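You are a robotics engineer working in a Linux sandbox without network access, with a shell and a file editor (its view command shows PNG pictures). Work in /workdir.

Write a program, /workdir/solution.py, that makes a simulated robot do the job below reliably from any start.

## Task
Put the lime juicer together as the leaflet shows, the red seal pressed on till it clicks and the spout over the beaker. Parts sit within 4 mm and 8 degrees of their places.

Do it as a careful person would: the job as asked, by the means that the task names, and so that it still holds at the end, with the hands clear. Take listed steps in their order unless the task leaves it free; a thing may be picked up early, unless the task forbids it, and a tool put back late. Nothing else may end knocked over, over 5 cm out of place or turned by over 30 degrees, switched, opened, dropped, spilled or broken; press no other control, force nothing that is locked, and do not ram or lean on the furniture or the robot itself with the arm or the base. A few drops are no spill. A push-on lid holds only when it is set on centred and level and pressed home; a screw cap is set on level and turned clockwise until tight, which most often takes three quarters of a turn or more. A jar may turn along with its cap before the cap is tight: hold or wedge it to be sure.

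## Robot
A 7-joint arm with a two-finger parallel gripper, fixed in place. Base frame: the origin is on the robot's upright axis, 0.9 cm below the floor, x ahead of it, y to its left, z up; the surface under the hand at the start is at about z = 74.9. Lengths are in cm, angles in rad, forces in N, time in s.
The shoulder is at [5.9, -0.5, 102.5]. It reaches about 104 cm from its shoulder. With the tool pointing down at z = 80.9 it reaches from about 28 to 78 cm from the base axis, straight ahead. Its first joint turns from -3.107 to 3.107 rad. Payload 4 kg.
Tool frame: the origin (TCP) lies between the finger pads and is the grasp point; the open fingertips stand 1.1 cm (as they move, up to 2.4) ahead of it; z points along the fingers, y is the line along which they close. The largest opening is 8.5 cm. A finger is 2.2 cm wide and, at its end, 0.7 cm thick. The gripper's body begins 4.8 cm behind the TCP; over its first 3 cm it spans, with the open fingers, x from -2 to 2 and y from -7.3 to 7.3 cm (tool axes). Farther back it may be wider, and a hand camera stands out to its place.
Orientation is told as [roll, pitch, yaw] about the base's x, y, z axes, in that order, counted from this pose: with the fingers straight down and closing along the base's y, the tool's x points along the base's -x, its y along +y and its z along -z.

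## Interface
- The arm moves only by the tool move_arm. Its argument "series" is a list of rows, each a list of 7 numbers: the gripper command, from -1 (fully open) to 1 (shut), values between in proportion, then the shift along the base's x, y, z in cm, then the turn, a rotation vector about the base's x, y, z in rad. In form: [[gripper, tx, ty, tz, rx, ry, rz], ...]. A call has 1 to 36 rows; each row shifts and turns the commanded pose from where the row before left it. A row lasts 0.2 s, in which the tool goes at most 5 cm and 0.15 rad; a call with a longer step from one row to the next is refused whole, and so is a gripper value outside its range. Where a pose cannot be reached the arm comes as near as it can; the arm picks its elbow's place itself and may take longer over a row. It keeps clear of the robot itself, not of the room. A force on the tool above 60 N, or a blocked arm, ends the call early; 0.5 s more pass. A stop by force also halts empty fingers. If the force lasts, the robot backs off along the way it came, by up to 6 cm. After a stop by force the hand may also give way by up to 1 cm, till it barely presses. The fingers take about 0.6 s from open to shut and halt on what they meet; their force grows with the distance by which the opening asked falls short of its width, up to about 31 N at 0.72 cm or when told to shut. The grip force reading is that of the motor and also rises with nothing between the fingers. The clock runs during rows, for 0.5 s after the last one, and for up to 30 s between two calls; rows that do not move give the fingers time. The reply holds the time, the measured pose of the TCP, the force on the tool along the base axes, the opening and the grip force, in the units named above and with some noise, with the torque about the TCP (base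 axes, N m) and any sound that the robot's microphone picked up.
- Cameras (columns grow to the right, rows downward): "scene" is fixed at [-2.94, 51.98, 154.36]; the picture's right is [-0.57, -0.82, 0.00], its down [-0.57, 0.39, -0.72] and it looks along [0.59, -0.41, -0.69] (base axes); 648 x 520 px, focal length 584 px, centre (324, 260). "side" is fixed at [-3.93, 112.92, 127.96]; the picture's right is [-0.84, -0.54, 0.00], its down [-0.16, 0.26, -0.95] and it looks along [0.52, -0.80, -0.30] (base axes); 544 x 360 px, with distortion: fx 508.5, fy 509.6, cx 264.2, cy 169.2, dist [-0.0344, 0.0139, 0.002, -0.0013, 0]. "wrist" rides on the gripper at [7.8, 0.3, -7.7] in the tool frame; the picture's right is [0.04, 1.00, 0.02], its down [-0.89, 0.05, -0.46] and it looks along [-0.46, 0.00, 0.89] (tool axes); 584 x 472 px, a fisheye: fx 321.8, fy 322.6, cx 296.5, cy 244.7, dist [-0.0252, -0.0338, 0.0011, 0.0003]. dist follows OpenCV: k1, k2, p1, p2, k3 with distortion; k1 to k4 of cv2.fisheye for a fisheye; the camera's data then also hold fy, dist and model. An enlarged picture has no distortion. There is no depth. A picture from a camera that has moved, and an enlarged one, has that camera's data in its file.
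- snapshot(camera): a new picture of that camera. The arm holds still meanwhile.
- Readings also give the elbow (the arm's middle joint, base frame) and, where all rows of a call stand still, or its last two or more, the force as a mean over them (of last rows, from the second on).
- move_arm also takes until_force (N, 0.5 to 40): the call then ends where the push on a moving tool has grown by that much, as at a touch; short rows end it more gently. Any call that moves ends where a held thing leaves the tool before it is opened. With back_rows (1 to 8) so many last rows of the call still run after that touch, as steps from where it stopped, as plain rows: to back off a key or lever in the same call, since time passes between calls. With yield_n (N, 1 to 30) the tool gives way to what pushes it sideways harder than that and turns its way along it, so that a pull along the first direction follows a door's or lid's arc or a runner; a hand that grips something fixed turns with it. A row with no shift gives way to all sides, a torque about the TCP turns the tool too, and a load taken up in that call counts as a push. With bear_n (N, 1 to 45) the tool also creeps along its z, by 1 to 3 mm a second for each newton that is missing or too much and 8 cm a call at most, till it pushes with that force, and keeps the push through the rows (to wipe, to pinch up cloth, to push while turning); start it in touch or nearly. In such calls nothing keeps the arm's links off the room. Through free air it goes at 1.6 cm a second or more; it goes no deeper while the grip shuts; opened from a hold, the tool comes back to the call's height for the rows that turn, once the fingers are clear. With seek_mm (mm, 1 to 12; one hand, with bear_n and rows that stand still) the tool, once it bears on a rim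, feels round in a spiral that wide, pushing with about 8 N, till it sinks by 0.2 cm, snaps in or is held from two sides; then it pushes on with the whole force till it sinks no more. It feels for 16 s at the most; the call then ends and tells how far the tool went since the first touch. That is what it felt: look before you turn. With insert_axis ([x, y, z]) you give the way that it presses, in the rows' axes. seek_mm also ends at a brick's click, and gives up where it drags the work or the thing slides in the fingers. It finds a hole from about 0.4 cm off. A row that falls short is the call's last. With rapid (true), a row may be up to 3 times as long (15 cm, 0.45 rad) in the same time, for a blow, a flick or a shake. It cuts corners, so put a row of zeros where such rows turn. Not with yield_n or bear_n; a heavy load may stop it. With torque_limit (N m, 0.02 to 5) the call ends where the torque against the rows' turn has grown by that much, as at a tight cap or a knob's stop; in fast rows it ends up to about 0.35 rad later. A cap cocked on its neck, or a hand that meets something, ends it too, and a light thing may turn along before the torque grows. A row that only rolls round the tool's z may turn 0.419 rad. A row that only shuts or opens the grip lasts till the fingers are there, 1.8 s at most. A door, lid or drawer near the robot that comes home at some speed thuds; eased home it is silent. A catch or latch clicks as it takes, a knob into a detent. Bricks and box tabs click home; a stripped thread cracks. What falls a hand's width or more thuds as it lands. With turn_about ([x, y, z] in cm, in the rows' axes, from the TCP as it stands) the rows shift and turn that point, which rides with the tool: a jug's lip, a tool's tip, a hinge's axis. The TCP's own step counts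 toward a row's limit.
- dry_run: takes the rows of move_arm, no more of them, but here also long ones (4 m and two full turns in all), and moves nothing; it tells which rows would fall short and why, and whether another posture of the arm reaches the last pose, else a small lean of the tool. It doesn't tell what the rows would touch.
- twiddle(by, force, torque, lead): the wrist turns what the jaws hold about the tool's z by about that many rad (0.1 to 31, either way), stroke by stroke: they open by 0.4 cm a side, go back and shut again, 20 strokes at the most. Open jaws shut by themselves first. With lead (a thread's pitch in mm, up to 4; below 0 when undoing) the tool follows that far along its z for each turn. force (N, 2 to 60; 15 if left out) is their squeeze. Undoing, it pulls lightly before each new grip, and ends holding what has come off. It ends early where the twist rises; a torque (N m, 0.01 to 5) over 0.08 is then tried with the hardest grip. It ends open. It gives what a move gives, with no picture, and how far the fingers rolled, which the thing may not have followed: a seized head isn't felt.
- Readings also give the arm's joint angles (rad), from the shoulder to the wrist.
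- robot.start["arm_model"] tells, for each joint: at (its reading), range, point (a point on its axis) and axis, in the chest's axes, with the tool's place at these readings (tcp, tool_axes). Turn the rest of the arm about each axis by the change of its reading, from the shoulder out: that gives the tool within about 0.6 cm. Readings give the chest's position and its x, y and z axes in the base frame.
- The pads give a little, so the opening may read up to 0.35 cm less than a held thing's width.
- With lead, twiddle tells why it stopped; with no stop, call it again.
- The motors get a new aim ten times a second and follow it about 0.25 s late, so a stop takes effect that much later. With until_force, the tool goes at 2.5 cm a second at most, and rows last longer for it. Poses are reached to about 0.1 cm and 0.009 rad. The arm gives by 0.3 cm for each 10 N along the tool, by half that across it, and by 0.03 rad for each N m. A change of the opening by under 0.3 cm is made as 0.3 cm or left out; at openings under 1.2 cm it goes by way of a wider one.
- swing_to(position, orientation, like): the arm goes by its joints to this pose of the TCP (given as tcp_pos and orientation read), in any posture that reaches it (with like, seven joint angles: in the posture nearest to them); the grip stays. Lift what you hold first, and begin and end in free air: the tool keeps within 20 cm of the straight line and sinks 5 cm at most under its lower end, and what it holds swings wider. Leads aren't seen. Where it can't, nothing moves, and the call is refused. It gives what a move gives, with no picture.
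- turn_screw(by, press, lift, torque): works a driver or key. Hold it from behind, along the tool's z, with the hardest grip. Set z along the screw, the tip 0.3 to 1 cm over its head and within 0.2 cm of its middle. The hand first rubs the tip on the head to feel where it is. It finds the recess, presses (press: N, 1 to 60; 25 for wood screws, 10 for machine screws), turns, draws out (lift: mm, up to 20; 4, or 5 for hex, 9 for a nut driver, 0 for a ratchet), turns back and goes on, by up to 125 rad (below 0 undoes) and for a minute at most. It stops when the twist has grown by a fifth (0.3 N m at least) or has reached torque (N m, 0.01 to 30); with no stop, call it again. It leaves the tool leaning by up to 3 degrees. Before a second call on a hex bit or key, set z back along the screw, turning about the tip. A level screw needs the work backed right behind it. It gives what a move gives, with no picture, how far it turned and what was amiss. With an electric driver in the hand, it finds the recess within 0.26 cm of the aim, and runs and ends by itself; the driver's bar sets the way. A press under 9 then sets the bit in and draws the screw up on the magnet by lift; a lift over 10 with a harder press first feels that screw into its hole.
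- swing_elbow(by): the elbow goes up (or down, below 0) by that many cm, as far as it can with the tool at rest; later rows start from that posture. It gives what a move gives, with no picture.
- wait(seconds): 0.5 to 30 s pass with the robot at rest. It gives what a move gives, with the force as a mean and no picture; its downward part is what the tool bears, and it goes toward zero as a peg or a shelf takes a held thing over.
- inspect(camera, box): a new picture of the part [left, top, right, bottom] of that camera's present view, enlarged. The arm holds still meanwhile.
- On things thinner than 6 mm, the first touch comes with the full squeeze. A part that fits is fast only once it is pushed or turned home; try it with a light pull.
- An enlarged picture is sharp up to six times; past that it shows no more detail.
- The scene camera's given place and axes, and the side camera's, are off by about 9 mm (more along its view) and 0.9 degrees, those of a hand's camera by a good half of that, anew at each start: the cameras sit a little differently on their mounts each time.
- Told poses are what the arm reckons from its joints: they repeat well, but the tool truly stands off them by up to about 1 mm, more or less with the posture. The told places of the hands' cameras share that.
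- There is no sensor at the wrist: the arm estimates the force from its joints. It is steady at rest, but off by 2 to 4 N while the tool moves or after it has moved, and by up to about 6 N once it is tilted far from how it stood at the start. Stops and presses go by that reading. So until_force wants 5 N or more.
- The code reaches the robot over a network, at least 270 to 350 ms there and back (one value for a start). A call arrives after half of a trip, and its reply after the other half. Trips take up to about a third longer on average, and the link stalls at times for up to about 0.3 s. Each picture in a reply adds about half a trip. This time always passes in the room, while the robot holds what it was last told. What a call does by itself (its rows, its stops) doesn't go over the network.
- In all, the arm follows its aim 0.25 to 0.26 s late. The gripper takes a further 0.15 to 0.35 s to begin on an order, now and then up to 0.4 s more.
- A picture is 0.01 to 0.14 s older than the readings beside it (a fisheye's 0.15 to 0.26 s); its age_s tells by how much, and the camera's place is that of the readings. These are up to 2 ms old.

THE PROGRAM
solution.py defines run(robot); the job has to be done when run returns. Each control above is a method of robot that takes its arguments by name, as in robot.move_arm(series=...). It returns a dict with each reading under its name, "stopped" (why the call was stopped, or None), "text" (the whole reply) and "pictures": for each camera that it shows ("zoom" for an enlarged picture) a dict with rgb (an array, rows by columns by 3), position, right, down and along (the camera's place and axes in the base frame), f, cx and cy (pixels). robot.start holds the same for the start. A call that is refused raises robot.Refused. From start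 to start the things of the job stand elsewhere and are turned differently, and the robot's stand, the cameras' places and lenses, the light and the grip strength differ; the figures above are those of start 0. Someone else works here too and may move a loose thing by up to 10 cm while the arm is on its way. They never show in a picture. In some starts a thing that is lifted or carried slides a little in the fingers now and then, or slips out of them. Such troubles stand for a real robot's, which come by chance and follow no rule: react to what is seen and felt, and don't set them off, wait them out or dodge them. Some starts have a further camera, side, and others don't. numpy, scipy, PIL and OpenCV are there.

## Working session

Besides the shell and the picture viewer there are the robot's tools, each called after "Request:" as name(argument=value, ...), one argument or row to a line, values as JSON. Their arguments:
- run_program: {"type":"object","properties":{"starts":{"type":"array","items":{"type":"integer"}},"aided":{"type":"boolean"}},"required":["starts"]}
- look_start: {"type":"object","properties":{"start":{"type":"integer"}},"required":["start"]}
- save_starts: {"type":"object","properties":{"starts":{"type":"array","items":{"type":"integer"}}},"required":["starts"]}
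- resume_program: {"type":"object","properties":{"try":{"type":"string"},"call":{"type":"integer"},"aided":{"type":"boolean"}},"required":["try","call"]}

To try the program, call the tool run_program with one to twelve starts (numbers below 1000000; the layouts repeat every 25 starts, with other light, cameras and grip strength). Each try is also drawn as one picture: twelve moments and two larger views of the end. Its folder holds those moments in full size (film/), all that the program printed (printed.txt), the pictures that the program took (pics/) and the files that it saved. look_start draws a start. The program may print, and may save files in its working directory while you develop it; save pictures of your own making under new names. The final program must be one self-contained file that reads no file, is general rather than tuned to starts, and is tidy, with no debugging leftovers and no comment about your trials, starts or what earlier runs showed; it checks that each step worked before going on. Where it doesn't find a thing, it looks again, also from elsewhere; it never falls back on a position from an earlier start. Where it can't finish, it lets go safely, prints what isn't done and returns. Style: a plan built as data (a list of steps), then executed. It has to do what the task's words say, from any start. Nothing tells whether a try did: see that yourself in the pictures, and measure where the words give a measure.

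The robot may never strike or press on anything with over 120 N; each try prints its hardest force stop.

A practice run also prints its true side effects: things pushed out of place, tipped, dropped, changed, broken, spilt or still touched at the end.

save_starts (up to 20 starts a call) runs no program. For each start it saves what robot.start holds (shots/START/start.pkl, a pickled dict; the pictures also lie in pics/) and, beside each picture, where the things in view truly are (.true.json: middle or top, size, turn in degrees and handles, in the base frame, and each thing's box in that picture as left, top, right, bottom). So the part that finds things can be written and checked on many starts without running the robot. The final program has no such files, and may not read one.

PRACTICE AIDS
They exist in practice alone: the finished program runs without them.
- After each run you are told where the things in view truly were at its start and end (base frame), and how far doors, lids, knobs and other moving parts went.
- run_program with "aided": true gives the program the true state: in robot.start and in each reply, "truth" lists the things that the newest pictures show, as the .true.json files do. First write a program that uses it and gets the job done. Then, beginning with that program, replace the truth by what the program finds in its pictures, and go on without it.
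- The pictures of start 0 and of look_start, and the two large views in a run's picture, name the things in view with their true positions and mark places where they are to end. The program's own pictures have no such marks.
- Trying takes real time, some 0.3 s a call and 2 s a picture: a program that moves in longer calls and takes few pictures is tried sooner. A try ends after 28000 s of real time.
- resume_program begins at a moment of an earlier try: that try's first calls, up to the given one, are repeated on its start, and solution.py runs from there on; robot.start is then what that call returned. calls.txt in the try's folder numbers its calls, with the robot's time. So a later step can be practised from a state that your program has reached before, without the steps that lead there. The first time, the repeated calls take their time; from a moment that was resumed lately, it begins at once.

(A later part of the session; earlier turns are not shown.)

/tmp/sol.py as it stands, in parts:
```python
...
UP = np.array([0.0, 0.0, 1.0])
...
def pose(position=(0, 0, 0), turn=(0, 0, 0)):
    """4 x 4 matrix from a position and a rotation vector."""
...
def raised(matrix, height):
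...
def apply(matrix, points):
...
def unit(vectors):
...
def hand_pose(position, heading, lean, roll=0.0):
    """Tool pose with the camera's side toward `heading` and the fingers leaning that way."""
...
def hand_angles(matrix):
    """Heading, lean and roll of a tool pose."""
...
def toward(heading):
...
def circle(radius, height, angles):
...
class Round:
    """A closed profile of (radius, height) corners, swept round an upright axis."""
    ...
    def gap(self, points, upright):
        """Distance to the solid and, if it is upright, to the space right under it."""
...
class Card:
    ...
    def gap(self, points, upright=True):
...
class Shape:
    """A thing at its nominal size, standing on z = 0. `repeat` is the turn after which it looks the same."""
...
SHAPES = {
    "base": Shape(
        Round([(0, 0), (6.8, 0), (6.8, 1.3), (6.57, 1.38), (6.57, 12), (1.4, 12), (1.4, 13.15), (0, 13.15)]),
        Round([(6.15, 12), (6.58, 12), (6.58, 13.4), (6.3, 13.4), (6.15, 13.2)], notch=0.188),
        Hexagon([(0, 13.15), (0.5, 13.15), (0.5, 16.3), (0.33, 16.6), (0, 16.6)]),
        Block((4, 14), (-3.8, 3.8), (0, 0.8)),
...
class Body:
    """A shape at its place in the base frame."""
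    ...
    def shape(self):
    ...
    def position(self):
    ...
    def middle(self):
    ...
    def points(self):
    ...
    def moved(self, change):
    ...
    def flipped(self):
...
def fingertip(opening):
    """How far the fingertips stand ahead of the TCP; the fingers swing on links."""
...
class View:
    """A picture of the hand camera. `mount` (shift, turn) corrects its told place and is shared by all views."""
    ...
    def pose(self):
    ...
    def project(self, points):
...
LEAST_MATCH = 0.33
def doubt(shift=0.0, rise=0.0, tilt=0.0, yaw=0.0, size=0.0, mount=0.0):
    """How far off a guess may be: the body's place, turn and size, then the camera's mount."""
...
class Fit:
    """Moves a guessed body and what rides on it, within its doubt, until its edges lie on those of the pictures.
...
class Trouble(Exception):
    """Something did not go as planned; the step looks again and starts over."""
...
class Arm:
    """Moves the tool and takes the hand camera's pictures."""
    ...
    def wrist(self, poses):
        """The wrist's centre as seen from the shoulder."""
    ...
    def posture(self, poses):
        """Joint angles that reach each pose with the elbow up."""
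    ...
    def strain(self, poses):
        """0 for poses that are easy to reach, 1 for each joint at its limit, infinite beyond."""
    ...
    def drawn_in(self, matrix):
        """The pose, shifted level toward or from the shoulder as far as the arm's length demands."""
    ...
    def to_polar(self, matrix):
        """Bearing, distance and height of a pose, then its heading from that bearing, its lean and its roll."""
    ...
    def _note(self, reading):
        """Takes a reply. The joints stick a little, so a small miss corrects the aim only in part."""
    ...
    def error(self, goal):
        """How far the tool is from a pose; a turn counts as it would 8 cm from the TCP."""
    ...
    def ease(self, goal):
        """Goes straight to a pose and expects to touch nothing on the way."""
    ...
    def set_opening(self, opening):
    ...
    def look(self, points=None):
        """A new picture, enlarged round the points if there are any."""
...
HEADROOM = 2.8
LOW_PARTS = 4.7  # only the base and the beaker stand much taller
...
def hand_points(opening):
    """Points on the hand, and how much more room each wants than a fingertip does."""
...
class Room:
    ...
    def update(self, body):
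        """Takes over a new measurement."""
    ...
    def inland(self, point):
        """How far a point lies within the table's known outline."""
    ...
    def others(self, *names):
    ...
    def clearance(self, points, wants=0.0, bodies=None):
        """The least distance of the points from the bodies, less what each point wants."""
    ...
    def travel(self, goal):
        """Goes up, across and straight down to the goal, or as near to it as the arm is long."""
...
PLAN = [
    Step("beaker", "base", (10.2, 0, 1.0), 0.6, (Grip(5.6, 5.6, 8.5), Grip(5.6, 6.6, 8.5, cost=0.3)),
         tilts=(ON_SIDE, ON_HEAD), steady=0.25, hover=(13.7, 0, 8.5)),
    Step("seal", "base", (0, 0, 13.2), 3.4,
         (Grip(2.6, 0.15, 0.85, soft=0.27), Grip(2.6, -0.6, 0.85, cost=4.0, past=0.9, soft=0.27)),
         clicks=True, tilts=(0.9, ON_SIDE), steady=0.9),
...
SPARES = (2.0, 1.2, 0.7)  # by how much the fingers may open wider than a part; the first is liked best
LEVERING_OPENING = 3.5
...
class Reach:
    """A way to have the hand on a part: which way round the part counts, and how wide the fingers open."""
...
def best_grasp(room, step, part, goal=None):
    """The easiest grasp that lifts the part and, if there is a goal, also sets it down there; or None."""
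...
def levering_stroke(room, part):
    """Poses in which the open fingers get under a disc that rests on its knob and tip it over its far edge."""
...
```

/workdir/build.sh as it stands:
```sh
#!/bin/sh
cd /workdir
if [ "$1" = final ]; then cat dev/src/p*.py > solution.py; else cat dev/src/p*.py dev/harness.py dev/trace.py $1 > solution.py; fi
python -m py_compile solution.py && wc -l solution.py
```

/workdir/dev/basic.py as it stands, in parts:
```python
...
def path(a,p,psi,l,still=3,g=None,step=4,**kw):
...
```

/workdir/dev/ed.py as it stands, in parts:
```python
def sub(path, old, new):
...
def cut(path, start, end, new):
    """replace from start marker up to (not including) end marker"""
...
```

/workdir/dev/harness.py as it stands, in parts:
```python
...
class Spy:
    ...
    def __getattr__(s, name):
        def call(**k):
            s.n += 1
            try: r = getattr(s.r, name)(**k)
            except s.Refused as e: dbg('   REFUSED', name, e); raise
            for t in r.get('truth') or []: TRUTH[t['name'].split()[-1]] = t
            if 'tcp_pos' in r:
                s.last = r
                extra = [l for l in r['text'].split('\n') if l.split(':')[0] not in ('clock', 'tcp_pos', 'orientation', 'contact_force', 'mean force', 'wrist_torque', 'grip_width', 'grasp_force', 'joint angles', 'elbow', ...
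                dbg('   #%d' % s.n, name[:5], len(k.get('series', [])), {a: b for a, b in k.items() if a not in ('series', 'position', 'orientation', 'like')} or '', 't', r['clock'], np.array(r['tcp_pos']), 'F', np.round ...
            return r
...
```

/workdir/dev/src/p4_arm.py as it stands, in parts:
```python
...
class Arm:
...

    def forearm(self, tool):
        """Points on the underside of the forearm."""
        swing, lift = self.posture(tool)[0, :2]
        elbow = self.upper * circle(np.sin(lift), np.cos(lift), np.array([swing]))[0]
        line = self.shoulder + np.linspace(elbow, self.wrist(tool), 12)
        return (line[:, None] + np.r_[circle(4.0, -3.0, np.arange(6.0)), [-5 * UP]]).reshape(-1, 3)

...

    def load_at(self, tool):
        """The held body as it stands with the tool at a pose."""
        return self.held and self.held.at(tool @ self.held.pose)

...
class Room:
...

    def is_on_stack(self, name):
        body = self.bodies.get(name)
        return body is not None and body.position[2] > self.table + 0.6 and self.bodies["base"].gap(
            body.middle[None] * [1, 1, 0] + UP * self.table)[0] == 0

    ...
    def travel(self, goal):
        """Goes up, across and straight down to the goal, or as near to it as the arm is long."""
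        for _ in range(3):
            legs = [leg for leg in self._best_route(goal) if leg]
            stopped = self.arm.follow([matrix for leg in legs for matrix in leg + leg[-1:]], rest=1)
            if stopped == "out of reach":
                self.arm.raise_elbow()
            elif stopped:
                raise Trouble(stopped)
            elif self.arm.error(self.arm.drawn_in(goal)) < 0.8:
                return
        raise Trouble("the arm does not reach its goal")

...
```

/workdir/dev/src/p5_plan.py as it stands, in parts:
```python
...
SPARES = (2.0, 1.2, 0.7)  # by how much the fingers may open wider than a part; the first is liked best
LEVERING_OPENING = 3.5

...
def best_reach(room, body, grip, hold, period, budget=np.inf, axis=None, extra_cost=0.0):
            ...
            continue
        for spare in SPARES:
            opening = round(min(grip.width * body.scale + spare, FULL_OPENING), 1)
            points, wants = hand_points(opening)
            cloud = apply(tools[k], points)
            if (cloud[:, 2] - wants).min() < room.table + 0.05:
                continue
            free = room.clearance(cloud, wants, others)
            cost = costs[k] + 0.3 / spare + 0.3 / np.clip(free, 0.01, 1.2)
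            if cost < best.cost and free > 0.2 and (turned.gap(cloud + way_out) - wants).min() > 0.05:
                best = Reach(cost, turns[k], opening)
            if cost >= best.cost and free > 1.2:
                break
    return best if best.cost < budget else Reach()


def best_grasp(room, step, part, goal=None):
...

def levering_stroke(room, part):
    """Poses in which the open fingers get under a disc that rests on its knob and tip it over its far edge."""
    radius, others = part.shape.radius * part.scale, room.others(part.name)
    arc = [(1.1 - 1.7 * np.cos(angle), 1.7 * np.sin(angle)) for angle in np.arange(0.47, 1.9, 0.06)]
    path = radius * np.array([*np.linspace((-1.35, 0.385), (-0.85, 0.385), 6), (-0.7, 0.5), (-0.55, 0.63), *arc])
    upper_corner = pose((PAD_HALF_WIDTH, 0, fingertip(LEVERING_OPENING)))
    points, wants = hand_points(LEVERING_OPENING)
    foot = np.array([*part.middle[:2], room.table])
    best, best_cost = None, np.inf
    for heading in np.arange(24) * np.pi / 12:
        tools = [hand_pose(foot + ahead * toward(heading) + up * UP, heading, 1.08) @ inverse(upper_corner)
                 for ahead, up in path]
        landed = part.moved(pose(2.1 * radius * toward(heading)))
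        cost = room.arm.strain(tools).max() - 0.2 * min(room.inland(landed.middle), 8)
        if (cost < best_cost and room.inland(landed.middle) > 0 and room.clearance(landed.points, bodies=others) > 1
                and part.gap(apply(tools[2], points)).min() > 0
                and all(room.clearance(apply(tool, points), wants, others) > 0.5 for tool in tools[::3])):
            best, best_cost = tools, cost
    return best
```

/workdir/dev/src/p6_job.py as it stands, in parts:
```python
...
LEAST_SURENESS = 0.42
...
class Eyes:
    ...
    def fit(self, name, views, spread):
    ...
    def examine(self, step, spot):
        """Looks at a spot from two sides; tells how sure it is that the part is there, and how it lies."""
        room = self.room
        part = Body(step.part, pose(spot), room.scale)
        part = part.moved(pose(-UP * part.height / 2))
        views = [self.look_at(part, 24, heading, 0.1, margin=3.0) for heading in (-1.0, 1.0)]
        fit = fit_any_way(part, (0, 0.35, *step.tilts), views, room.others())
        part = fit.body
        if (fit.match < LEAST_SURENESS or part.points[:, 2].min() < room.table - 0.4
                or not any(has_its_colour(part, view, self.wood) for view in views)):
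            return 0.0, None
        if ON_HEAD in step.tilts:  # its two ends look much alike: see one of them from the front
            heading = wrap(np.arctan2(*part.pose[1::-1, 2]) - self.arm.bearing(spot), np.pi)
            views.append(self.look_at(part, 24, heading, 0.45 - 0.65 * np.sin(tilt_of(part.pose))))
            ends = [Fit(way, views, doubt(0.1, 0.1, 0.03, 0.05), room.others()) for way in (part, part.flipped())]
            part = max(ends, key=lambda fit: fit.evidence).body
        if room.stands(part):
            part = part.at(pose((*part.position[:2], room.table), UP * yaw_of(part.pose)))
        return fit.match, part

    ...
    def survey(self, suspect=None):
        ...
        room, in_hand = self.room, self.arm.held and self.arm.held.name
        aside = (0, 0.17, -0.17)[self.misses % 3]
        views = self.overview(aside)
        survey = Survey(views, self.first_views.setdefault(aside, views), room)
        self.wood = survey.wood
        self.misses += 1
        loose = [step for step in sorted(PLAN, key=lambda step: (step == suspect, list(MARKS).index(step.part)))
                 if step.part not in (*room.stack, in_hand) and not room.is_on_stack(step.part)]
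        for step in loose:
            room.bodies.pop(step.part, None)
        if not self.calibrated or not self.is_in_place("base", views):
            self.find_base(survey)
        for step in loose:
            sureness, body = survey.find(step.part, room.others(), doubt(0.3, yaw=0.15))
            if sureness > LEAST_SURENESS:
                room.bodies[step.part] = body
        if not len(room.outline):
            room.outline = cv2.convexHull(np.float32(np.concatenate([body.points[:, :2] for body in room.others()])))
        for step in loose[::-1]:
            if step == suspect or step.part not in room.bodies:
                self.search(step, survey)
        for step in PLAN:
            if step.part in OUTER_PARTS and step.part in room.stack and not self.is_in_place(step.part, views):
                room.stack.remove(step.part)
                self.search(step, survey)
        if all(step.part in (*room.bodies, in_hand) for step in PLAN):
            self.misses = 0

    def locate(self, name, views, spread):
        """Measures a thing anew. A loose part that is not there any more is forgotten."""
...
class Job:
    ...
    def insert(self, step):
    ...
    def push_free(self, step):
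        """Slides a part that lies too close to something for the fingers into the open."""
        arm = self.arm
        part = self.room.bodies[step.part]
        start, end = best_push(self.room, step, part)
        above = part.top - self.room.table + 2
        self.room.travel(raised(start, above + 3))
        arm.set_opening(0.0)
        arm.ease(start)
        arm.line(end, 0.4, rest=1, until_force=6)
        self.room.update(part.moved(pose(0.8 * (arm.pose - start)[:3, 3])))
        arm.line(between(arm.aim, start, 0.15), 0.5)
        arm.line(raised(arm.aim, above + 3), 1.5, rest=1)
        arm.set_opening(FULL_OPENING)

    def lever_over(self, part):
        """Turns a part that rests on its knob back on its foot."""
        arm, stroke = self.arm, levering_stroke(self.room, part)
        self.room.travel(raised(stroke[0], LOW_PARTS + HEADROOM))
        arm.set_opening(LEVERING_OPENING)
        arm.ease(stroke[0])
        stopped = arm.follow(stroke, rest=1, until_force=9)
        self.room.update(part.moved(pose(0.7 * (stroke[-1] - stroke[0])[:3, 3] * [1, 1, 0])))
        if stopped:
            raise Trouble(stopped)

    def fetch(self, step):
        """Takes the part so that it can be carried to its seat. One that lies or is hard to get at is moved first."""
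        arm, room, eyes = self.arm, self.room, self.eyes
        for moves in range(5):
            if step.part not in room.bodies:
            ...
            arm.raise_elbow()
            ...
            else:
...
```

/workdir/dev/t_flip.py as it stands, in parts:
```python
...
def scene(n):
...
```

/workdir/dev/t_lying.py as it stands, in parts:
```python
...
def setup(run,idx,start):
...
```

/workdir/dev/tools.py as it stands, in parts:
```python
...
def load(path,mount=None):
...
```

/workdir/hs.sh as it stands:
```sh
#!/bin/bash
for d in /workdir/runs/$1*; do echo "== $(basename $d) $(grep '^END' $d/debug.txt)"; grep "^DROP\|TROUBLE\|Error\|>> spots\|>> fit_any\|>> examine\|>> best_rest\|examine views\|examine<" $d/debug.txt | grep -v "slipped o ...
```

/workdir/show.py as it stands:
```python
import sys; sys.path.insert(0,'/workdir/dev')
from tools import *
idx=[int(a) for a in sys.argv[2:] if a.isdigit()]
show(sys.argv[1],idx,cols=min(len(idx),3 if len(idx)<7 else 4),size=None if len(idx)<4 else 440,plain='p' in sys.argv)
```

View /workdir/runs/023_start107/film.png

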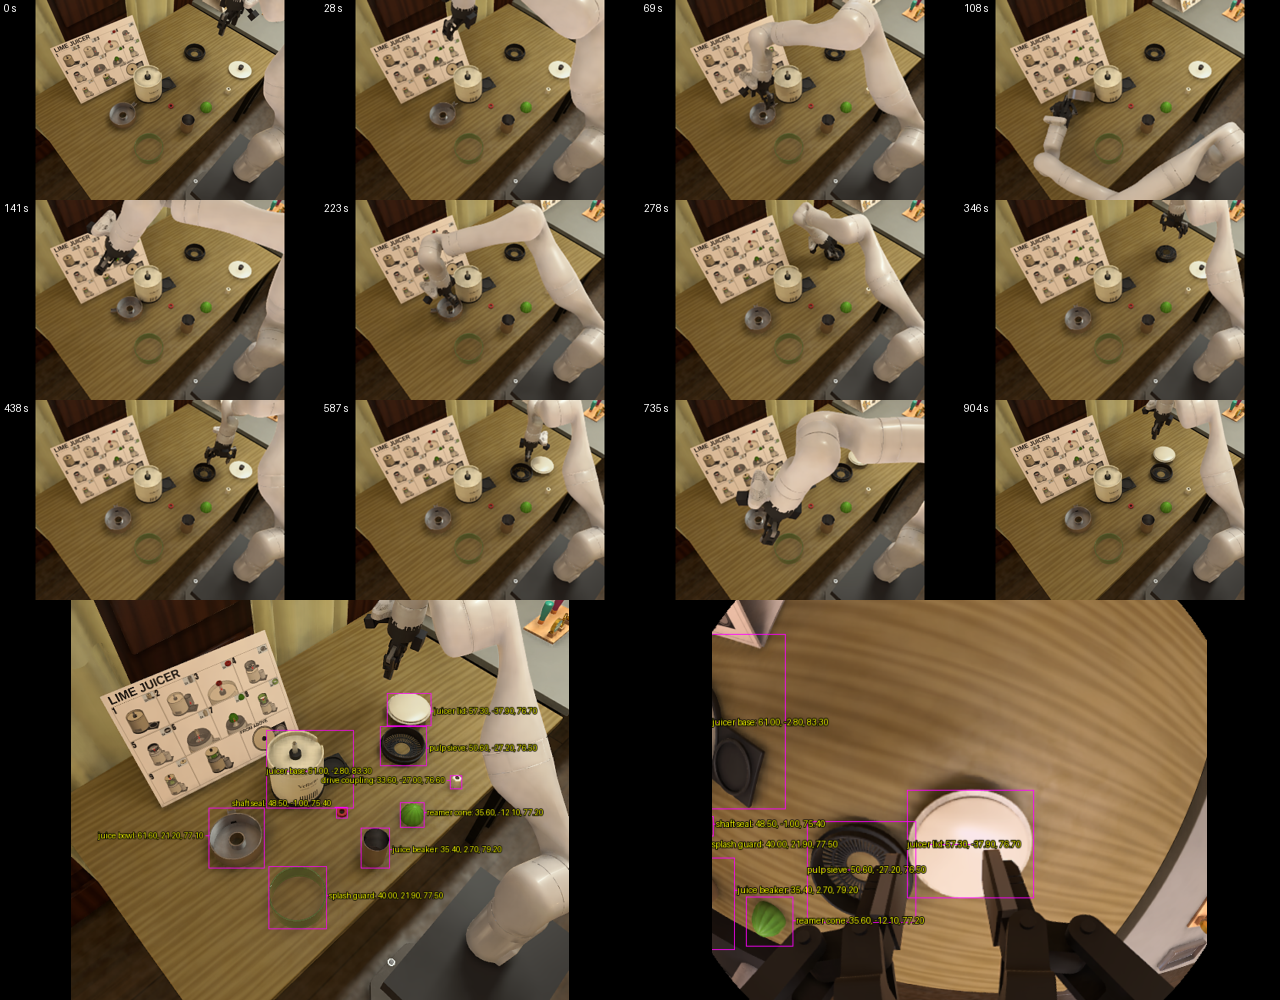

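```bash
cd /workdir && python show.py 023_start107 53 54 55 && cp /tmp/a.png /tmp/b.png; python show.py 023_start107 53 54 55 p; python -c "
import cv2,numpy as np
cv2.imwrite('/tmp/a.png',np.hstack([cv2.imread('/tmp/a.png')[:,:584],cv2.imread('/tmp/b.png')[:,:584]]))"; cat > /tmp/t.py <<'E'
import sys; sys.path.insert(0,'/workdir/dev')
from t_lying import *
V,L,arm,room,part=setup('023_start101',19,101)
room.outline=cv2.convexHull(np.float32(np.concatenate([b.points[:,:2] for b in room.others()])))
part=Body(*L['views'][24]['fits'][-1][:3]); room.bodies['bowl']=part
g=best_grasp(room,PLAN[2],part); print(g.grip,g.pick,hand_angles(g.hold))
for dz in (0,-.03,-.06):
  h=raised(g.hold,dz)
  print([ (part.gap(apply(part.pose@h,hand_points(round(g.grip.width*part.scale+s,1))[0]))-hand_points(round(g.grip.width*part.scale+s,1))[1]).min().round(2) for s in SPARES])
# skirt radius
V,L=load('/workdir/runs/023_start107/log.pkl'); 
for v in V: v.mount=L['views'][-1]['mount']
part=Body(*L['views'][53]['fits'][0][:3])
for r in (5.15,5.2,5.25,5.3,5.35,5.4):
  for z in (0,.06,.12):
    SHAPES['lid']=Shape(Round([(0, .65),(r,.65),(r,z), (5.55, z), (5.55, 0.65), (6.1, 0.65), (6.1, 0.96), (1.09, 1.38), (1.09, 2.6),(1.29, 2.6), (1.29, 3.38), (1.15, 3.5), (0, 3.5)]))
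    f=Fit(part,V[53:56],doubt(.1,.1,.02),[]); print(r,z,'%.3f'%f.match,f.body.position.round(2),end=' | ')
  print()
E
python /tmp/t.py
```

```text
Grip(width=3.7, low=0.75, high=2.6, offset=0.0, cost=0.0, heading=1.5707963267948966, past=inf, soft=0.0, on_head=False) Reach(cost=np.float64(1.0098970627340123), turn=np.float64(0.0), opening=np.float64(4.3)) [0.524 0.45  0.   ]
[np.float64(-0.07), np.float64(-0.15), np.float64(0.08)]
[np.float64(-0.07), np.float64(-0.15), np.float64(0.08)]
[np.float64(-0.07), np.float64(-0.15), np.float64(0.08)]
5.15 0 0.445 [ 45.49 -38.41  78.44] | 5.15 0.06 0.480 [ 45.5  -38.41  78.43] | 5.15 0.12 0.521 [ 45.5  -38.41  78.43] | 
5.2 0 0.447 [ 45.49 -38.41  78.44] | 5.2 0.06 0.481 [ 45.5  -38.41  78.43] | 5.2 0.12 0.523 [ 45.5  -38.41  78.43] | 
5.25 0 0.450 [ 45.49 -38.41  78.44] | 5.25 0.06 0.483 [ 45.5  -38.41  78.43] | 5.25 0.12 0.524 [ 45.5  -38.41  78.43] | 
5.3 0 0.451 [ 45.49 -38.41  78.44] | 5.3 0.06 0.482 [ 45.5  -38.41  78.43] | 5.3 0.12 0.524 [ 45.5  -38.41  78.43] | 
5.35 0 0.463 [ 45.49 -38.41  78.45] | 5.35 0.06 0.490 [ 45.5  -38.41  78.43] | 5.35 0.12 0.530 [ 45.5  -38.41  78.43] | 
5.4 0 0.482 [ 45.49 -38.41  78.45] | 5.4 0.06 0.503 [ 45.5  -38.41  78.43] | 5.4 0.12 0.539 [ 45.5  -38.4   78.43] | 
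```

View /tmp/a.png

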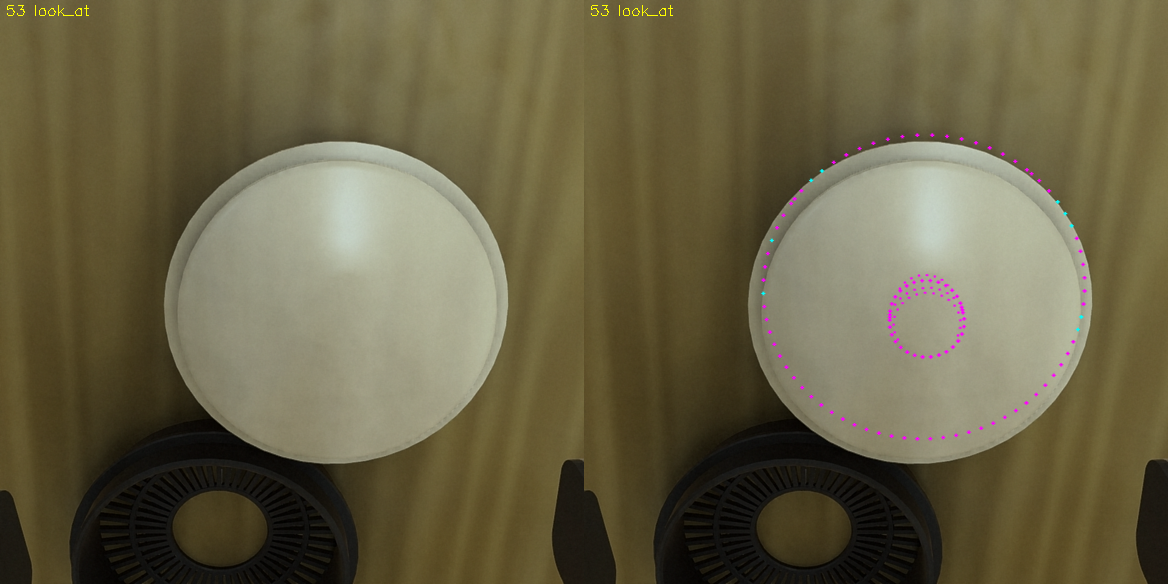

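```bash
cd /workdir; cat > /tmp/e.py <<'E'
import sys; sys.path.insert(0,'/workdir/dev')
from ed import *
sub(p5, "np.arange(0.47, 1.9, 0.06)]", "np.arange(0.47, 1.9, 0.07)]")
sub(p5, "[*np.linspace((-1.35, 0.385), (-0.85, 0.385), 6), (-0.7, 0.5), (-0.55, 0.63), *arc]", "[*np.linspace((-1.35, 0.3), (-0.8, 0.3), 6), *np.linspace((-0.75, 0.37), arc[0], 6), *arc[1:]]")
sub(p5, "heading, 1.08)", "heading, 0.8)")
sub(p5, '''            cost = costs[k] + 0.3 / spare + 0.3 / np.clip(free, 0.01, 1.2)
            if cost < best.cost and free > 0.2 and (turned.gap(cloud + way_out) - wants).min() > 0.05:
                best = Reach(cost, turns[k], opening)
            if cost >= best.cost and free > 1.2:
                break
''', '''            cost = costs[k] + 0.3 / spare + 0.3 / np.clip(free, 0.01, 1.2)
            if cost < best.cost and free > 0.2:
                if (turned.gap(cloud + way_out) - wants).min() < 0.05:  # fingers that let go may brush the part
                    cost += np.inf if axis is None else 5 * spare
                best = min(best, Reach(cost, turns[k], opening), key=lambda reach: reach.cost)
            elif free > 1.2:
                break
''')
sub(p6, '''        for step in loose:
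            room.bodies.pop(step.part, None)
''', '''        last_seen = {step.part: room.bodies.pop(step.part, None) for step in loose}
''')
sub(p6, '''                room.bodies[step.part] = body
        if not len''', '''                room.bodies[step.part] = body
            elif in_hand and last_seen[step.part]:  # it may be behind what the hand holds
                room.bodies[step.part] = last_seen[step.part]
        if not len''')
sub(p6, '''        for step in loose[::-1]:
            if step == suspect or''', '''        if in_hand:
            return
        for step in loose[::-1]:
            if step == suspect or''')
sub(p6, "if all(step.part in (*room.bodies, in_hand) for step in PLAN):", "if all(step.part in room.bodies for step in PLAN):")
sub(p6, '''        if (fit.match < LEAST_SURENESS or part.points[:, 2].min() < room.table - 0.4
''', '''        if (fit.match < LEAST_SURENESS or fit.worst < LEAST_MATCH or not room.supports(part)
''')
sub(p4, '''    def is_on_stack(''', '''    def supports(self, body):
        """Whether the body could rest where it is: on the table or on another body."""
        height = body.points[:, 2].min() - self.table
        return height > -0.4 and (height < LOW_PARTS or self.clearance(body.points) < 0.6)

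    def is_on_stack(''')
sub(p4, '''    def forearm(self, tool):
        """Points on the underside of the forearm."""
        swing, lift = self.posture(tool)[0, :2]
        elbow = self.upper * circle(np.sin(lift), np.cos(lift), np.array([swing]))[0]
        line = self.shoulder + np.linspace(elbow, self.wrist(tool), 12)
''', '''    def elbow(self, tool):
        """Where the elbow is when it is up."""
        swing, lift = self.posture(tool)[0, :2]
        return self.shoulder + self.upper * (np.sin(lift) * toward(swing) + np.cos(lift) * UP)

    def forearm(self, tool):
        """Points on the underside of the forearm."""
        line = np.linspace(self.elbow(tool), self.shoulder + self.wrist(tool), 12)
''')
sub(p4, '''    def load_at(''', '''    def lift_elbow(self):
        """Lifts an elbow that has sunk far, with the hand at rest."""
        sag = self.elbow(self.pose)[2] - self.reading["elbow"][2]
        if sag > 10:
            with suppress(self.robot.Refused):
                self._note(self.robot.swing_elbow(by=float(sag - 2)))

    def load_at(''')
sub(p4, '''            elif self.arm.error(self.arm.drawn_in(goal)) < 0.8:
                return
''', '''            elif self.arm.error(self.arm.drawn_in(goal)) < 0.8:
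                return self.arm.lift_elbow()
''')
sub('/workdir/dev/harness.py', "r['joint angles'][2], *extra", "r['joint angles'][2], 'ez %.0f' % r['elbow'][2], *extra")
E
python /tmp/e.py; cat > dev/exp_lever.py <<'E'
FLIPS = ['lid']
_follow = Arm.follow
def follow(self, poses, rest=0, **o):
    if sys._getframe(1).f_code.co_name != 'lever_over': return _follow(self, poses, rest, **o)
    v = View(self.robot.start['pictures']['scene'], np.zeros(6)); c = v.project(poses[18][:3, 3] - 3 * UP); box = [int(x) for x in np.clip(np.r_[c - 75, c + 75], 0, [647, 519] * 2)]
    for k in range(0, len(poses), 6):
        r = _follow(self, poses[k:k + 6], 0, **o); self.robot.inspect(camera='scene', box=box)
        if r: return r
Arm.follow = follow
E
./build.sh "dev/exp_flip.py dev/exp_lever.py"
```

```text
2096 solution.py
```

Request:
run_program(
  starts=[100,107],
  aided=true,
)

```text
start 100: the program ran to its end; ended at 268 s after 106 calls; force stops 0; side effects: none; picture: runs/024_start100/film.png
truly, at the start (base frame, cm): juicer base middle [67.7, -1.2, 83.1], turned 114.0 degrees; juice beaker middle [50.4, -0.2, 79.1], turned -177.0 degrees; juice bowl middle [42.5, 28.3, 76.9], turned 133.0 degrees; pulp sieve middle [53.7, -40.4, 76.4], turned -77.0 degrees; drive coupling middle [70.2, -20.6, 76.4], turned 0.0 degrees; reamer cone middle [51.6, -20.5, 77.1], turned 31.0 degrees; splash guard middle [71.1, -34.7, 77.3], turned 117.0 degrees; juicer lid middle [62.8, 29.0, 76.6], turned 179.0 degrees; shaft seal middle [43.1, 13.9, 75.3], turned -72.0 degrees
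truly, at the end (base frame, cm): juicer base middle [67.7, -1.2, 83.1], turned 114.0 degrees; juice beaker middle [50.4, -0.2, 79.1], turned -177.0 degrees; juice bowl middle [42.5, 28.3, 76.9], turned 133.0 degrees; pulp sieve middle [53.7, -40.4, 76.4], turned -77.0 degrees; drive coupling middle [70.2, -20.6, 76.4], turned 0.0 degrees; reamer cone middle [51.6, -20.5, 77.1], turned 31.0 degrees; splash guard middle [71.1, -34.7, 77.3], turned 117.0 degrees; juicer lid middle [56.0, 16.0, 76.6], turned -102.0 degrees; shaft seal middle [43.1, 13.9, 75.3], turned -72.0 degrees; leaflet middle [96.6, 27.7, 87.7], turned -84.0 degrees
lid righted from 180 attempt 0

start 107: the program ran to its end; ended at 469 s after 186 calls; force stops 0; side effects: none; picture: runs/024_start107/film.png
truly, at the start (base frame, cm): juicer base middle [61.0, -2.8, 83.3], turned -107.0 degrees; juice beaker middle [35.4, 2.7, 79.2], turned -141.0 degrees; juice bowl middle [60.7, 17.4, 77.1], turned -81.0 degrees; pulp sieve middle [62.7, -36.4, 76.5], turned 159.0 degrees; drive coupling middle [33.6, -27.0, 76.6], turned -104.0 degrees; reamer cone middle [35.6, -12.1, 77.2], turned -130.0 degrees; splash guard middle [40.0, 21.9, 77.5], turned -47.0 degrees; juicer lid middle [37.3, -44.0, 76.7], turned -86.0 degrees; shaft seal middle [48.5, -1.0, 75.4], turned 42.0 degrees
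truly, at the end (base frame, cm): juicer base middle [61.0, -2.8, 83.3], turned -107.0 degrees; juice beaker middle [35.4, 2.7, 79.2], turned -141.0 degrees; juice bowl middle [60.7, 17.4, 77.1], turned -81.0 degrees; pulp sieve middle [62.7, -36.4, 76.5], turned 159.0 degrees; drive coupling middle [33.6, -27.0, 76.6], turned -104.0 degrees; reamer cone middle [35.6, -12.1, 77.2], turned -130.0 degrees; splash guard middle [40.0, 21.9, 77.5], turned -47.0 degrees; juicer lid middle [53.2, -26.1, 76.7], turned -111.0 degrees; shaft seal middle [48.5, -1.0, 75.4], turned 42.0 degrees; leaflet middle [85.9, 7.0, 87.8], turned -102.0 degrees
lid the lid is not found
lid the lid is not found
lid the lid is not found
```

```bash
cd /workdir && N=14 ./hs.sh 024 | grep -v '^FIT'| cut -c1-120; grep -h -B1 -A1 'swing 0 {' runs/024*/debug.txt | cut -c1-200 | head -12; ls runs/024_start107/pics | grep -c png; python - <<'E'
import glob,json,cv2,numpy as np
ims=[]
for r in ('100','107'):
    own=[]
    for f in sorted(glob.glob('/workdir/runs/024_start%s/pics/*zoom*.json'%r)):
        if 'true' in f: continue
        j=json.load(open(f))
        if j['position'][2]>140: own.append(cv2.resize(cv2.imread(f[:-5]+'.png'),(260,260)))
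    print(len(own)); n=7
    for k in range(0,len(own),n): ims.append(np.hstack((own[k:k+n]+[own[0]*0]*n)[:6]))
cv2.imwrite('/tmp/a.png',np.vstack(ims[:4]))
E
```

```text
== 024_start100 END cpu 48
spots [[0.3, -0.8, 1.4], [-4.0, -0.5, 13.2], [-17.5, -71.3, -0.6]]
faw [19, 20]  m 0.70/0.71 [65.56 19.4 76.54] tilt 180 | truth [65.6, 19.4, 76.6] tilt 180
examine [65.55 19.41 76.54] tilt 180 | truth [65.6, 19.4, 76.6] tilt 180
DROP lid tilt 180
faw [23, 24]  m 0.92/0.92 [75.5 9.23 76.55] tilt 0 | truth [75.5, 9.2, 76.6] tilt 0
examine [75.5 9.22 76.58] tilt 0 | truth [75.5, 9.2, 76.6] tilt 0
best_rest tool [55.68 15.69 79.35] [0.79 0.25 0. ] tilt 0.03
== 024_start107 END cpu 107
spots [[1.5, 0.2, 1.5], [-9.8, -6.6, -0.5], [-3.3, -2.8, 13.4]]
faw [19, 20]  m 0.70/0.70 [ 46.82 -37.87 76.68] tilt 180 | truth [46.9, -37.8, 76.7] tilt 180
examine [ 46.83 -37.86 76.67] tilt 180 | truth [46.9, -37.8, 76.7] tilt 180
DROP lid tilt 180
faw [23, 24]  m 0.69/0.69 [ 51.06 -29.02 76.68] tilt 180 | truth [51.0, -29.0, 76.7] tilt 180
examine [ 51.04 -29.01 76.67] tilt 180 | truth [51.0, -29.0, 76.7] tilt 180
faw [27, 28]  m 0.13/0.12 [ 46.56 -35.19 75.34] tilt 51 | truth [47.9, -32.0, 76.7] tilt 180
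!! TROUBLE the lid is not found
spots [[1.2, 0.1, 1.5], [-10.8, -12.4, -0.5], [-1.8, -1.4, 13.4]]
faw [34, 35]  m 0.70/0.69 [ 47.85 -32.03 76.66] tilt 180 | truth [47.9, -32.0, 76.7] tilt 180
   #39 move_ 23  t 99.2 [64.99 18.05 90.15] F [ 1.   2.1 -3.4] w 2.55 55.4 q3 1.192 ez 104
   #40 swing 0 {'by': 11.298434941404494} t 101.9 [65.01 18.07 90.19] F [ 2.2  1.1 -4.4] w 2.55 56.0 q3 0.536 ez 115
   #41 move_ 9 {'until_force': 9} t 106.0 [64.99 18.05 82.1 ] F [ 3.4  1.9 -2. ] w 2.55 56.2 q3 0.518 ez 108
78
6
24
```

View /tmp/a.png

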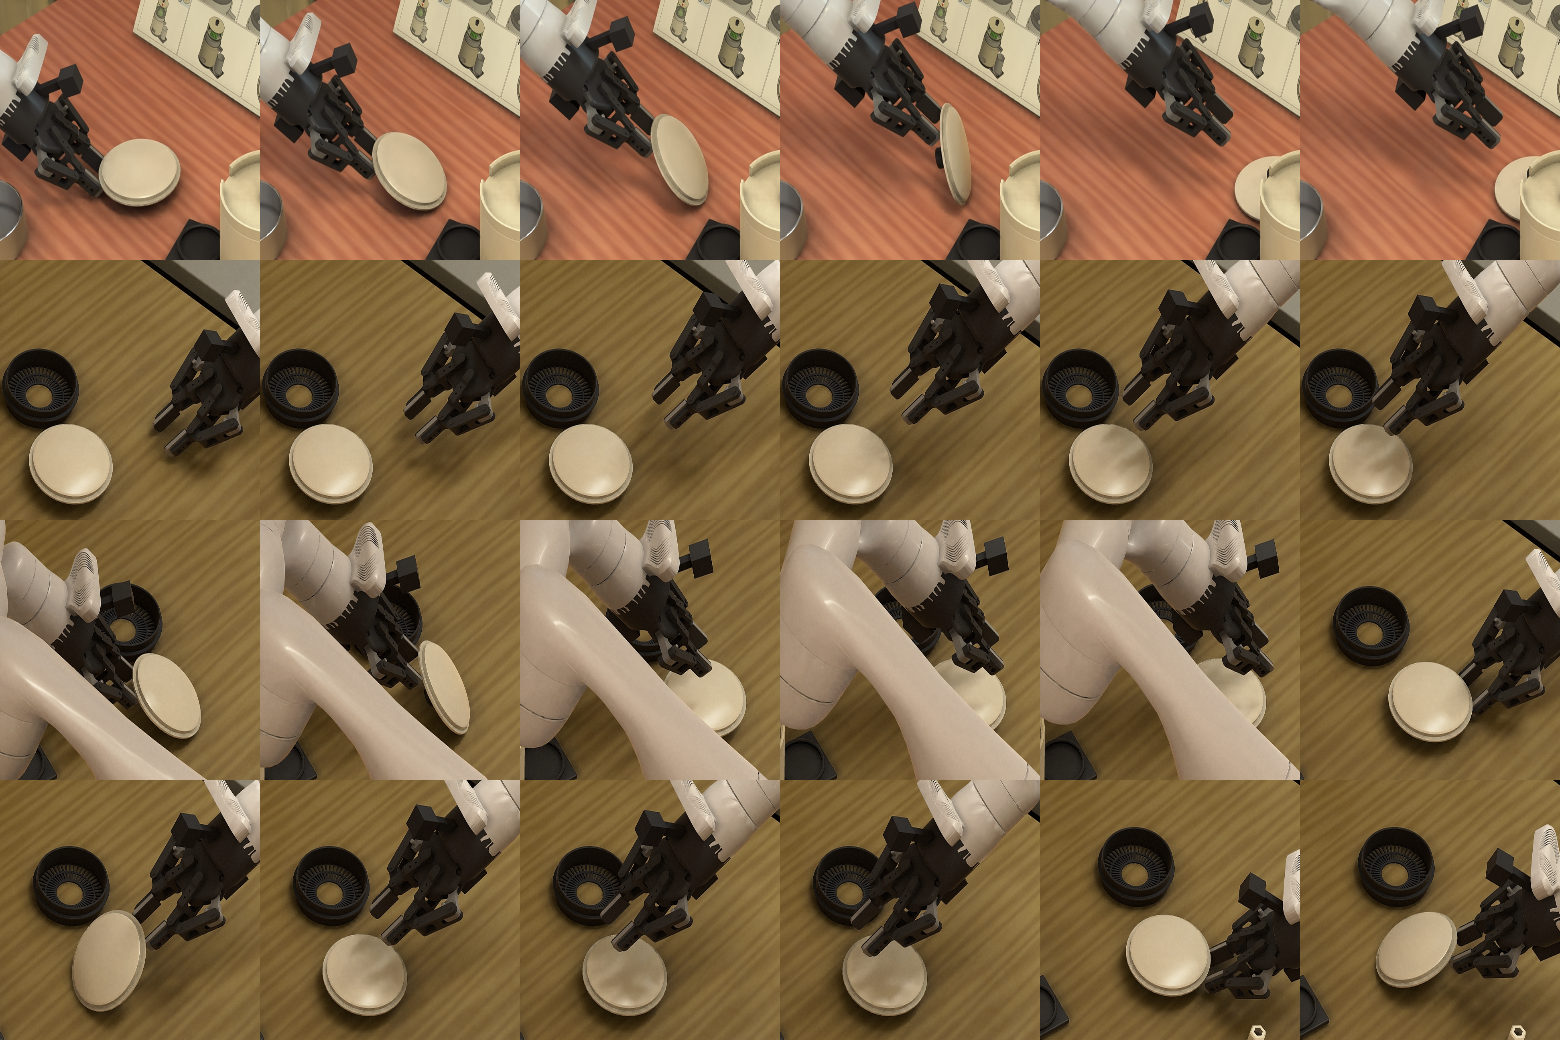

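```bash
cd /workdir && cat > /tmp/e.py <<'E'
import sys; sys.path.insert(0,'/workdir/dev')
from ed import *
sub(p5, "LEVERING_OPENING = 3.5", "LEVERING_OPENING = 4.2")
cut(p5, "def levering_stroke(", None, '''def levering_stroke(room, part):
    """Poses in which the hand turns a disc that rests on its knob over like a page, one finger under it; or None."""
    radius, others = part.shape.radius * part.scale, room.others(part.name)
    arc = [(1.1 - 1.5 * np.cos(slope), 1.5 * np.sin(slope), slope) for slope in np.arange(0.66, 2.1, 0.08)]
    path = [*np.linspace((-1.6, 0.15, 0.66), (-0.62, 0.15, 0.66), 9), *np.linspace((-0.6, 0.25, 0.66), arc[0], 7), *arc]
    lower_tip = np.array([0, LEVERING_OPENING / 2, fingertip(LEVERING_OPENING)])
    points, wants = hand_points(LEVERING_OPENING)
    foot = np.array([*part.middle[:2], room.table])
    best, best_cost = None, np.inf
    for way, side in product(np.arange(24) * np.pi / 12, (1, -1)):
        tools = [hand_pose(foot + radius * (ahead * toward(way) + up * UP), way - side * np.pi / 2, 0,
                           side * (np.pi / 2 - slope)) @ pose(-lower_tip * [1, side, 1]) for ahead, up, slope in path]
        landed = part.moved(pose(2.1 * radius * toward(way)))
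        cost = room.arm.strain(tools).max() - 0.2 * min(room.inland(landed.middle), 8)
        if (cost < best_cost and room.inland(landed.middle) > 0 and room.clearance(landed.points, bodies=others) > 1
                and part.gap(apply(tools[6], points)).min() > 0
                and all(room.clearance(apply(tool, points), wants, others) > 0.5 for tool in tools[::3])):
            best, best_cost = tools, cost
    return best
''')
cut(p6, "    def lever_over(", "    def fetch(", '''    def lever_over(self, part):
        """Turns a part that rests on its knob back on its foot."""
        arm, stroke = self.arm, levering_stroke(self.room, part)
        self.room.travel(raised(stroke[0], LOW_PARTS + HEADROOM))
        arm.set_opening(LEVERING_OPENING)
        self.eyes.locate(part.name, [arm.look(part.points)], doubt(0.1))
        arm.ease(stroke[0])
        stopped = arm.follow(stroke, rest=1, until_force=9)
        arm.line(arm.aim @ pose(-6 * UP), 0.5, rest=2)
        if stopped:
            raise Trouble(stopped)
        way = unit((stroke[-1] - stroke[0])[:3, 3] * [1, 1, 0])
        self.room.update(part.moved(pose(2.3 * part.shape.radius * way)))

''')
sub(p6, '''        arm.set_opening(0.0)
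        arm.ease(start)
''', '''        arm.set_opening(0.0)
        self.eyes.locate(part.name, [arm.look(part.points)], doubt(0.1))
        arm.ease(start)
''')
E
python /tmp/e.py; cat > /tmp/t.py <<'E'
import sys; sys.path.insert(0,'/workdir/dev')
from t_flip import *
for n in range(14):
    arm,room=scene(n)
    if 'lid' not in room.bodies: continue
    part=room.bodies['lid'].flipped(); room.bodies={'base':room.bodies['base'],'lid':part}
    S=levering_stroke(room,part)
    if S:
        pts,w=hand_points(LEVERING_OPENING)
        print(n,part.middle.round(),arm.to_polar(S[0]).round(2),arm.to_polar(S[-1]).round(2),'strain %.1f'%arm.strain(S).max(),'low %.2f'%(apply(S[0],pts)[:,2].min()-room.table),[round(part.gap(apply(t,pts)).min(),2).item() for t in S[:9:2]])
    else: print(n,part.middle.round(),None)
E
python /tmp/t.py; ./build.sh "dev/exp_flip.py dev/exp_lever.py"
```

```text
0 [63. 29. 77.] [ 0.63 64.07 78.84 -0.11 -0.   -0.91] [ 0.27 65.86 84.16  0.26 -0.    0.45] strain 0.5 low 0.21 [1.72, 0.77, 0.75, 0.75, 0.0]
1 [ 52. -22.  75.] [-0.63 46.67 77.72 -0.42  0.    0.91] [-0.27 59.99 82.91 -0.78 -0.   -0.45] strain 0.6 low 0.19 [1.68, 0.83, 0.82, 0.78, 0.0]
2 [ 39. -52.  75.] [-1.16 62.17 77.02  0.11  0.    0.91] [-0.79 63.79 82.17 -0.25 -0.   -0.45] strain 0.1 low 0.18 [1.66, 0.82, 0.81, 0.78, 0.0]
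3 [ 63. -48.  75.] None
4 [64. 26. 76.] [ 0.58 63.51 78.35 -0.06 -0.   -0.91] [ 0.22 66.52 83.74  0.31 -0.    0.45] strain 1.0 low 0.22 [1.73, 0.76, 0.74, 0.74, 0.0]
5 [51. 12. 75.] [ 0.46 49.69 77.7  -0.46 -0.   -0.91] [-0.02 44.62 82.75  0.02 -0.    0.45] strain 0.0 low 0.17 [1.64, 0.86, 0.86, 0.75, 0.02]
6 [ 53. -30.  75.] None
7 [ 37. -44.  77.] [-1.14 53.96 78.95  0.1   0.    0.91] [-0.71 56.85 84.38 -0.33 -0.   -0.45] strain 0.0 low 0.22 [1.74, 0.75, 0.72, 0.72, 0.0]
8 [ 55. -31.  75.] None
9 [46. 19. 75.] [ 0.66 47.16 77.15 -0.4  -0.   -0.91] [ 0.13 43.81 82.58  0.13 -0.    0.45] strain 0.0 low 0.22 [1.74, 0.75, 0.72, 0.72, 0.0]
10 [ 81. -43.  76.] None
11 [38. 42. 75.] [ 1.11 55.63 77.55 -0.32 -0.   -0.91] [ 0.67 53.12 82.98  0.12 -0.    0.45] strain 0.0 low 0.22 [1.74, 0.75, 0.72, 0.72, 0.0]
12 [ 42. -32.  75.] [-0.95 48.92 77.05  0.16 -0.    0.91] [-0.46 50.89 82.48 -0.32 -0.   -0.45] strain 0.0 low 0.22 [1.74, 0.75, 0.72, 0.72, 0.0]
13 [44. 31. 76.] [ 0.86 51.51 78.62 -0.34 -0.   -0.91] [ 0.4  48.91 83.77  0.12 -0.    0.45] strain 0.0 low 0.18 [1.66, 0.82, 0.81, 0.78, 0.0]
2100 solution.py
```

Request:
run_program(
  starts=[107,106,110,105],
  aided=true,
)

```text
start 107: the program ran to its end; ended at 600 s after 237 calls; force stops 0; side effects: none; picture: runs/025_start107/film.png
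truly, at the start (base frame, cm): juicer base middle [61.0, -2.8, 83.3], turned -107.0 degrees; juice beaker middle [35.4, 2.7, 79.2], turned -141.0 degrees; juice bowl middle [60.7, 17.4, 77.1], turned -81.0 degrees; pulp sieve middle [62.7, -36.4, 76.5], turned 159.0 degrees; drive coupling middle [33.6, -27.0, 76.6], turned -104.0 degrees; reamer cone middle [35.6, -12.1, 77.2], turned -130.0 degrees; splash guard middle [40.0, 21.9, 77.5], turned -47.0 degrees; juicer lid middle [37.3, -44.0, 76.7], turned -86.0 degrees; shaft seal middle [48.5, -1.0, 75.4], turned 42.0 degrees
truly, at the end (base frame, cm): juicer base middle [61.0, -2.8, 83.3], turned -107.0 degrees; juice beaker middle [35.4, 2.7, 79.2], turned -141.0 degrees; juice bowl middle [60.7, 17.4, 77.1], turned -81.0 degrees; pulp sieve middle [62.7, -36.4, 76.5], turned 159.0 degrees; drive coupling middle [33.6, -27.0, 76.6], turned -104.0 degrees; reamer cone middle [35.6, -12.1, 77.2], turned -130.0 degrees; splash guard middle [40.0, 21.9, 77.5], turned -47.0 degrees; juicer lid middle [44.7, -39.1, 76.7], turned -72.0 degrees; shaft seal middle [48.5, -1.0, 75.4], turned 42.0 degrees
lid the lid is not found
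lid the lid is not found
lid the lid is not found

start 106: the program ran to its end; ended at 306 s after 101 calls; force stops 0; side effects: none; picture: runs/025_start106/film.png
truly, at the start (base frame, cm): juicer base middle [64.7, -8.4, 81.1], turned -92.0 degrees; juice beaker middle [45.9, -13.9, 77.2], turned 0.0 degrees; juice bowl middle [61.6, 40.3, 75.1], turned 36.0 degrees; pulp sieve middle [41.5, 31.5, 74.6], turned 148.0 degrees; drive coupling middle [46.2, 7.6, 74.6], turned 70.0 degrees; reamer cone middle [55.4, 10.9, 75.2], turned -113.0 degrees; splash guard middle [82.4, -29.2, 75.5], turned -120.0 degrees; juicer lid middle [52.9, -29.8, 74.8], turned 96.0 degrees; shaft seal middle [48.5, -1.4, 73.5], turned -176.0 degrees
truly, at the end (base frame, cm): juicer base middle [64.7, -8.4, 81.1], turned -92.0 degrees; juice beaker middle [45.9, -13.9, 77.2], turned 0.0 degrees; juice bowl middle [61.6, 40.3, 75.1], turned 36.0 degrees; pulp sieve middle [41.5, 31.5, 74.6], turned 148.0 degrees; drive coupling middle [46.2, 7.6, 74.6], turned 70.0 degrees; reamer cone middle [55.4, 10.9, 75.2], turned -113.0 degrees; splash guard middle [82.4, -29.2, 75.5], turned -120.0 degrees; juicer lid middle [57.0, -24.2, 74.8], turned 17.0 degrees; shaft seal middle [48.5, -1.4, 73.5], turned -176.0 degrees
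lid the hand cannot get at the lid
lid the hand cannot get at the lid
lid the hand cannot get at the lid

start 110: the program ran to its end; ended at 433 s after 145 calls; force stops 0; side effects: none; picture: runs/025_start110/film.png
truly, at the start (base frame, cm): juicer base middle [65.4, -20.0, 82.1], turned 47.0 degrees; juice beaker middle [48.6, -23.4, 78.2], turned -169.0 degrees; juice bowl middle [73.4, 2.8, 76.2], turned 72.0 degrees; pulp sieve middle [47.7, 16.1, 75.6], turned 55.0 degrees; drive coupling middle [46.9, -13.0, 75.7], turned 102.0 degrees; reamer cone middle [60.4, -0.9, 76.3], turned -7.0 degrees; splash guard middle [57.1, -42.7, 76.6], turned 179.0 degrees; juicer lid middle [81.0, -43.3, 75.8], turned 104.0 degrees; shaft seal middle [62.5, 11.6, 74.6], turned 43.0 degrees
truly, at the end (base frame, cm): juicer base middle [65.4, -20.0, 82.1], turned 47.0 degrees; juice beaker middle [48.6, -23.4, 78.2], turned -169.0 degrees; juice bowl middle [73.4, 2.8, 76.2], turned 72.0 degrees; pulp sieve middle [47.7, 16.1, 75.6], turned 55.0 degrees; drive coupling middle [46.9, -13.0, 75.7], turned 102.0 degrees; reamer cone middle [60.4, -0.9, 76.3], turned -7.0 degrees; splash guard middle [57.1, -42.7, 76.6], turned 179.0 degrees; juicer lid middle [66.5, 19.9, 75.8], turned 146.0 degrees; shaft seal middle [62.5, 11.6, 74.6], turned 43.0 degrees; leaflet middle [96.5, 18.0, 88.3], turned -87.0 degrees
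lid the hand cannot get at the lid
lid the hand cannot get at the lid
lid the lid is not found

start 105: the program ran to its end; ended at 186 s after 78 calls; force stops 0; side effects: none; picture: runs/025_start105/film.png
truly, at the start (base frame, cm): juicer base middle [68.1, -17.4, 81.7], turned -58.0 degrees; juice beaker middle [39.6, -25.1, 77.8], turned -95.0 degrees; juice bowl middle [67.1, -39.2, 75.8], turned 47.0 degrees; pulp sieve middle [68.0, 5.6, 75.2], turned -177.0 degrees; drive coupling middle [48.1, -19.1, 75.3], turned -78.0 degrees; reamer cone middle [38.3, -13.7, 75.9], turned 95.0 degrees; splash guard middle [43.1, -35.5, 76.1], turned 66.0 degrees; juicer lid middle [50.6, 12.1, 75.4], turned 169.0 degrees; shaft seal middle [58.3, -0.5, 74.2], turned -44.0 degrees
truly, at the end (base frame, cm): juicer base middle [68.1, -17.4, 81.7], turned -58.0 degrees; juice beaker middle [39.6, -25.1, 77.8], turned -95.0 degrees; juice bowl middle [67.1, -39.2, 75.8], turned 47.0 degrees; pulp sieve middle [68.0, 5.6, 75.2], turned -177.0 degrees; drive coupling middle [48.1, -19.1, 75.3], turned -78.0 degrees; reamer cone middle [38.3, -13.7, 75.9], turned 95.0 degrees; splash guard middle [43.1, -35.5, 76.1], turned 66.0 degrees; juicer lid middle [52.0, 13.9, 75.4], turned 172.0 degrees; shaft seal middle [58.3, -0.5, 74.2], turned -44.0 degrees; leaflet middle [95.9, 6.2, 87.3], turned -98.0 degrees
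lid righted from 0 attempt 0
```

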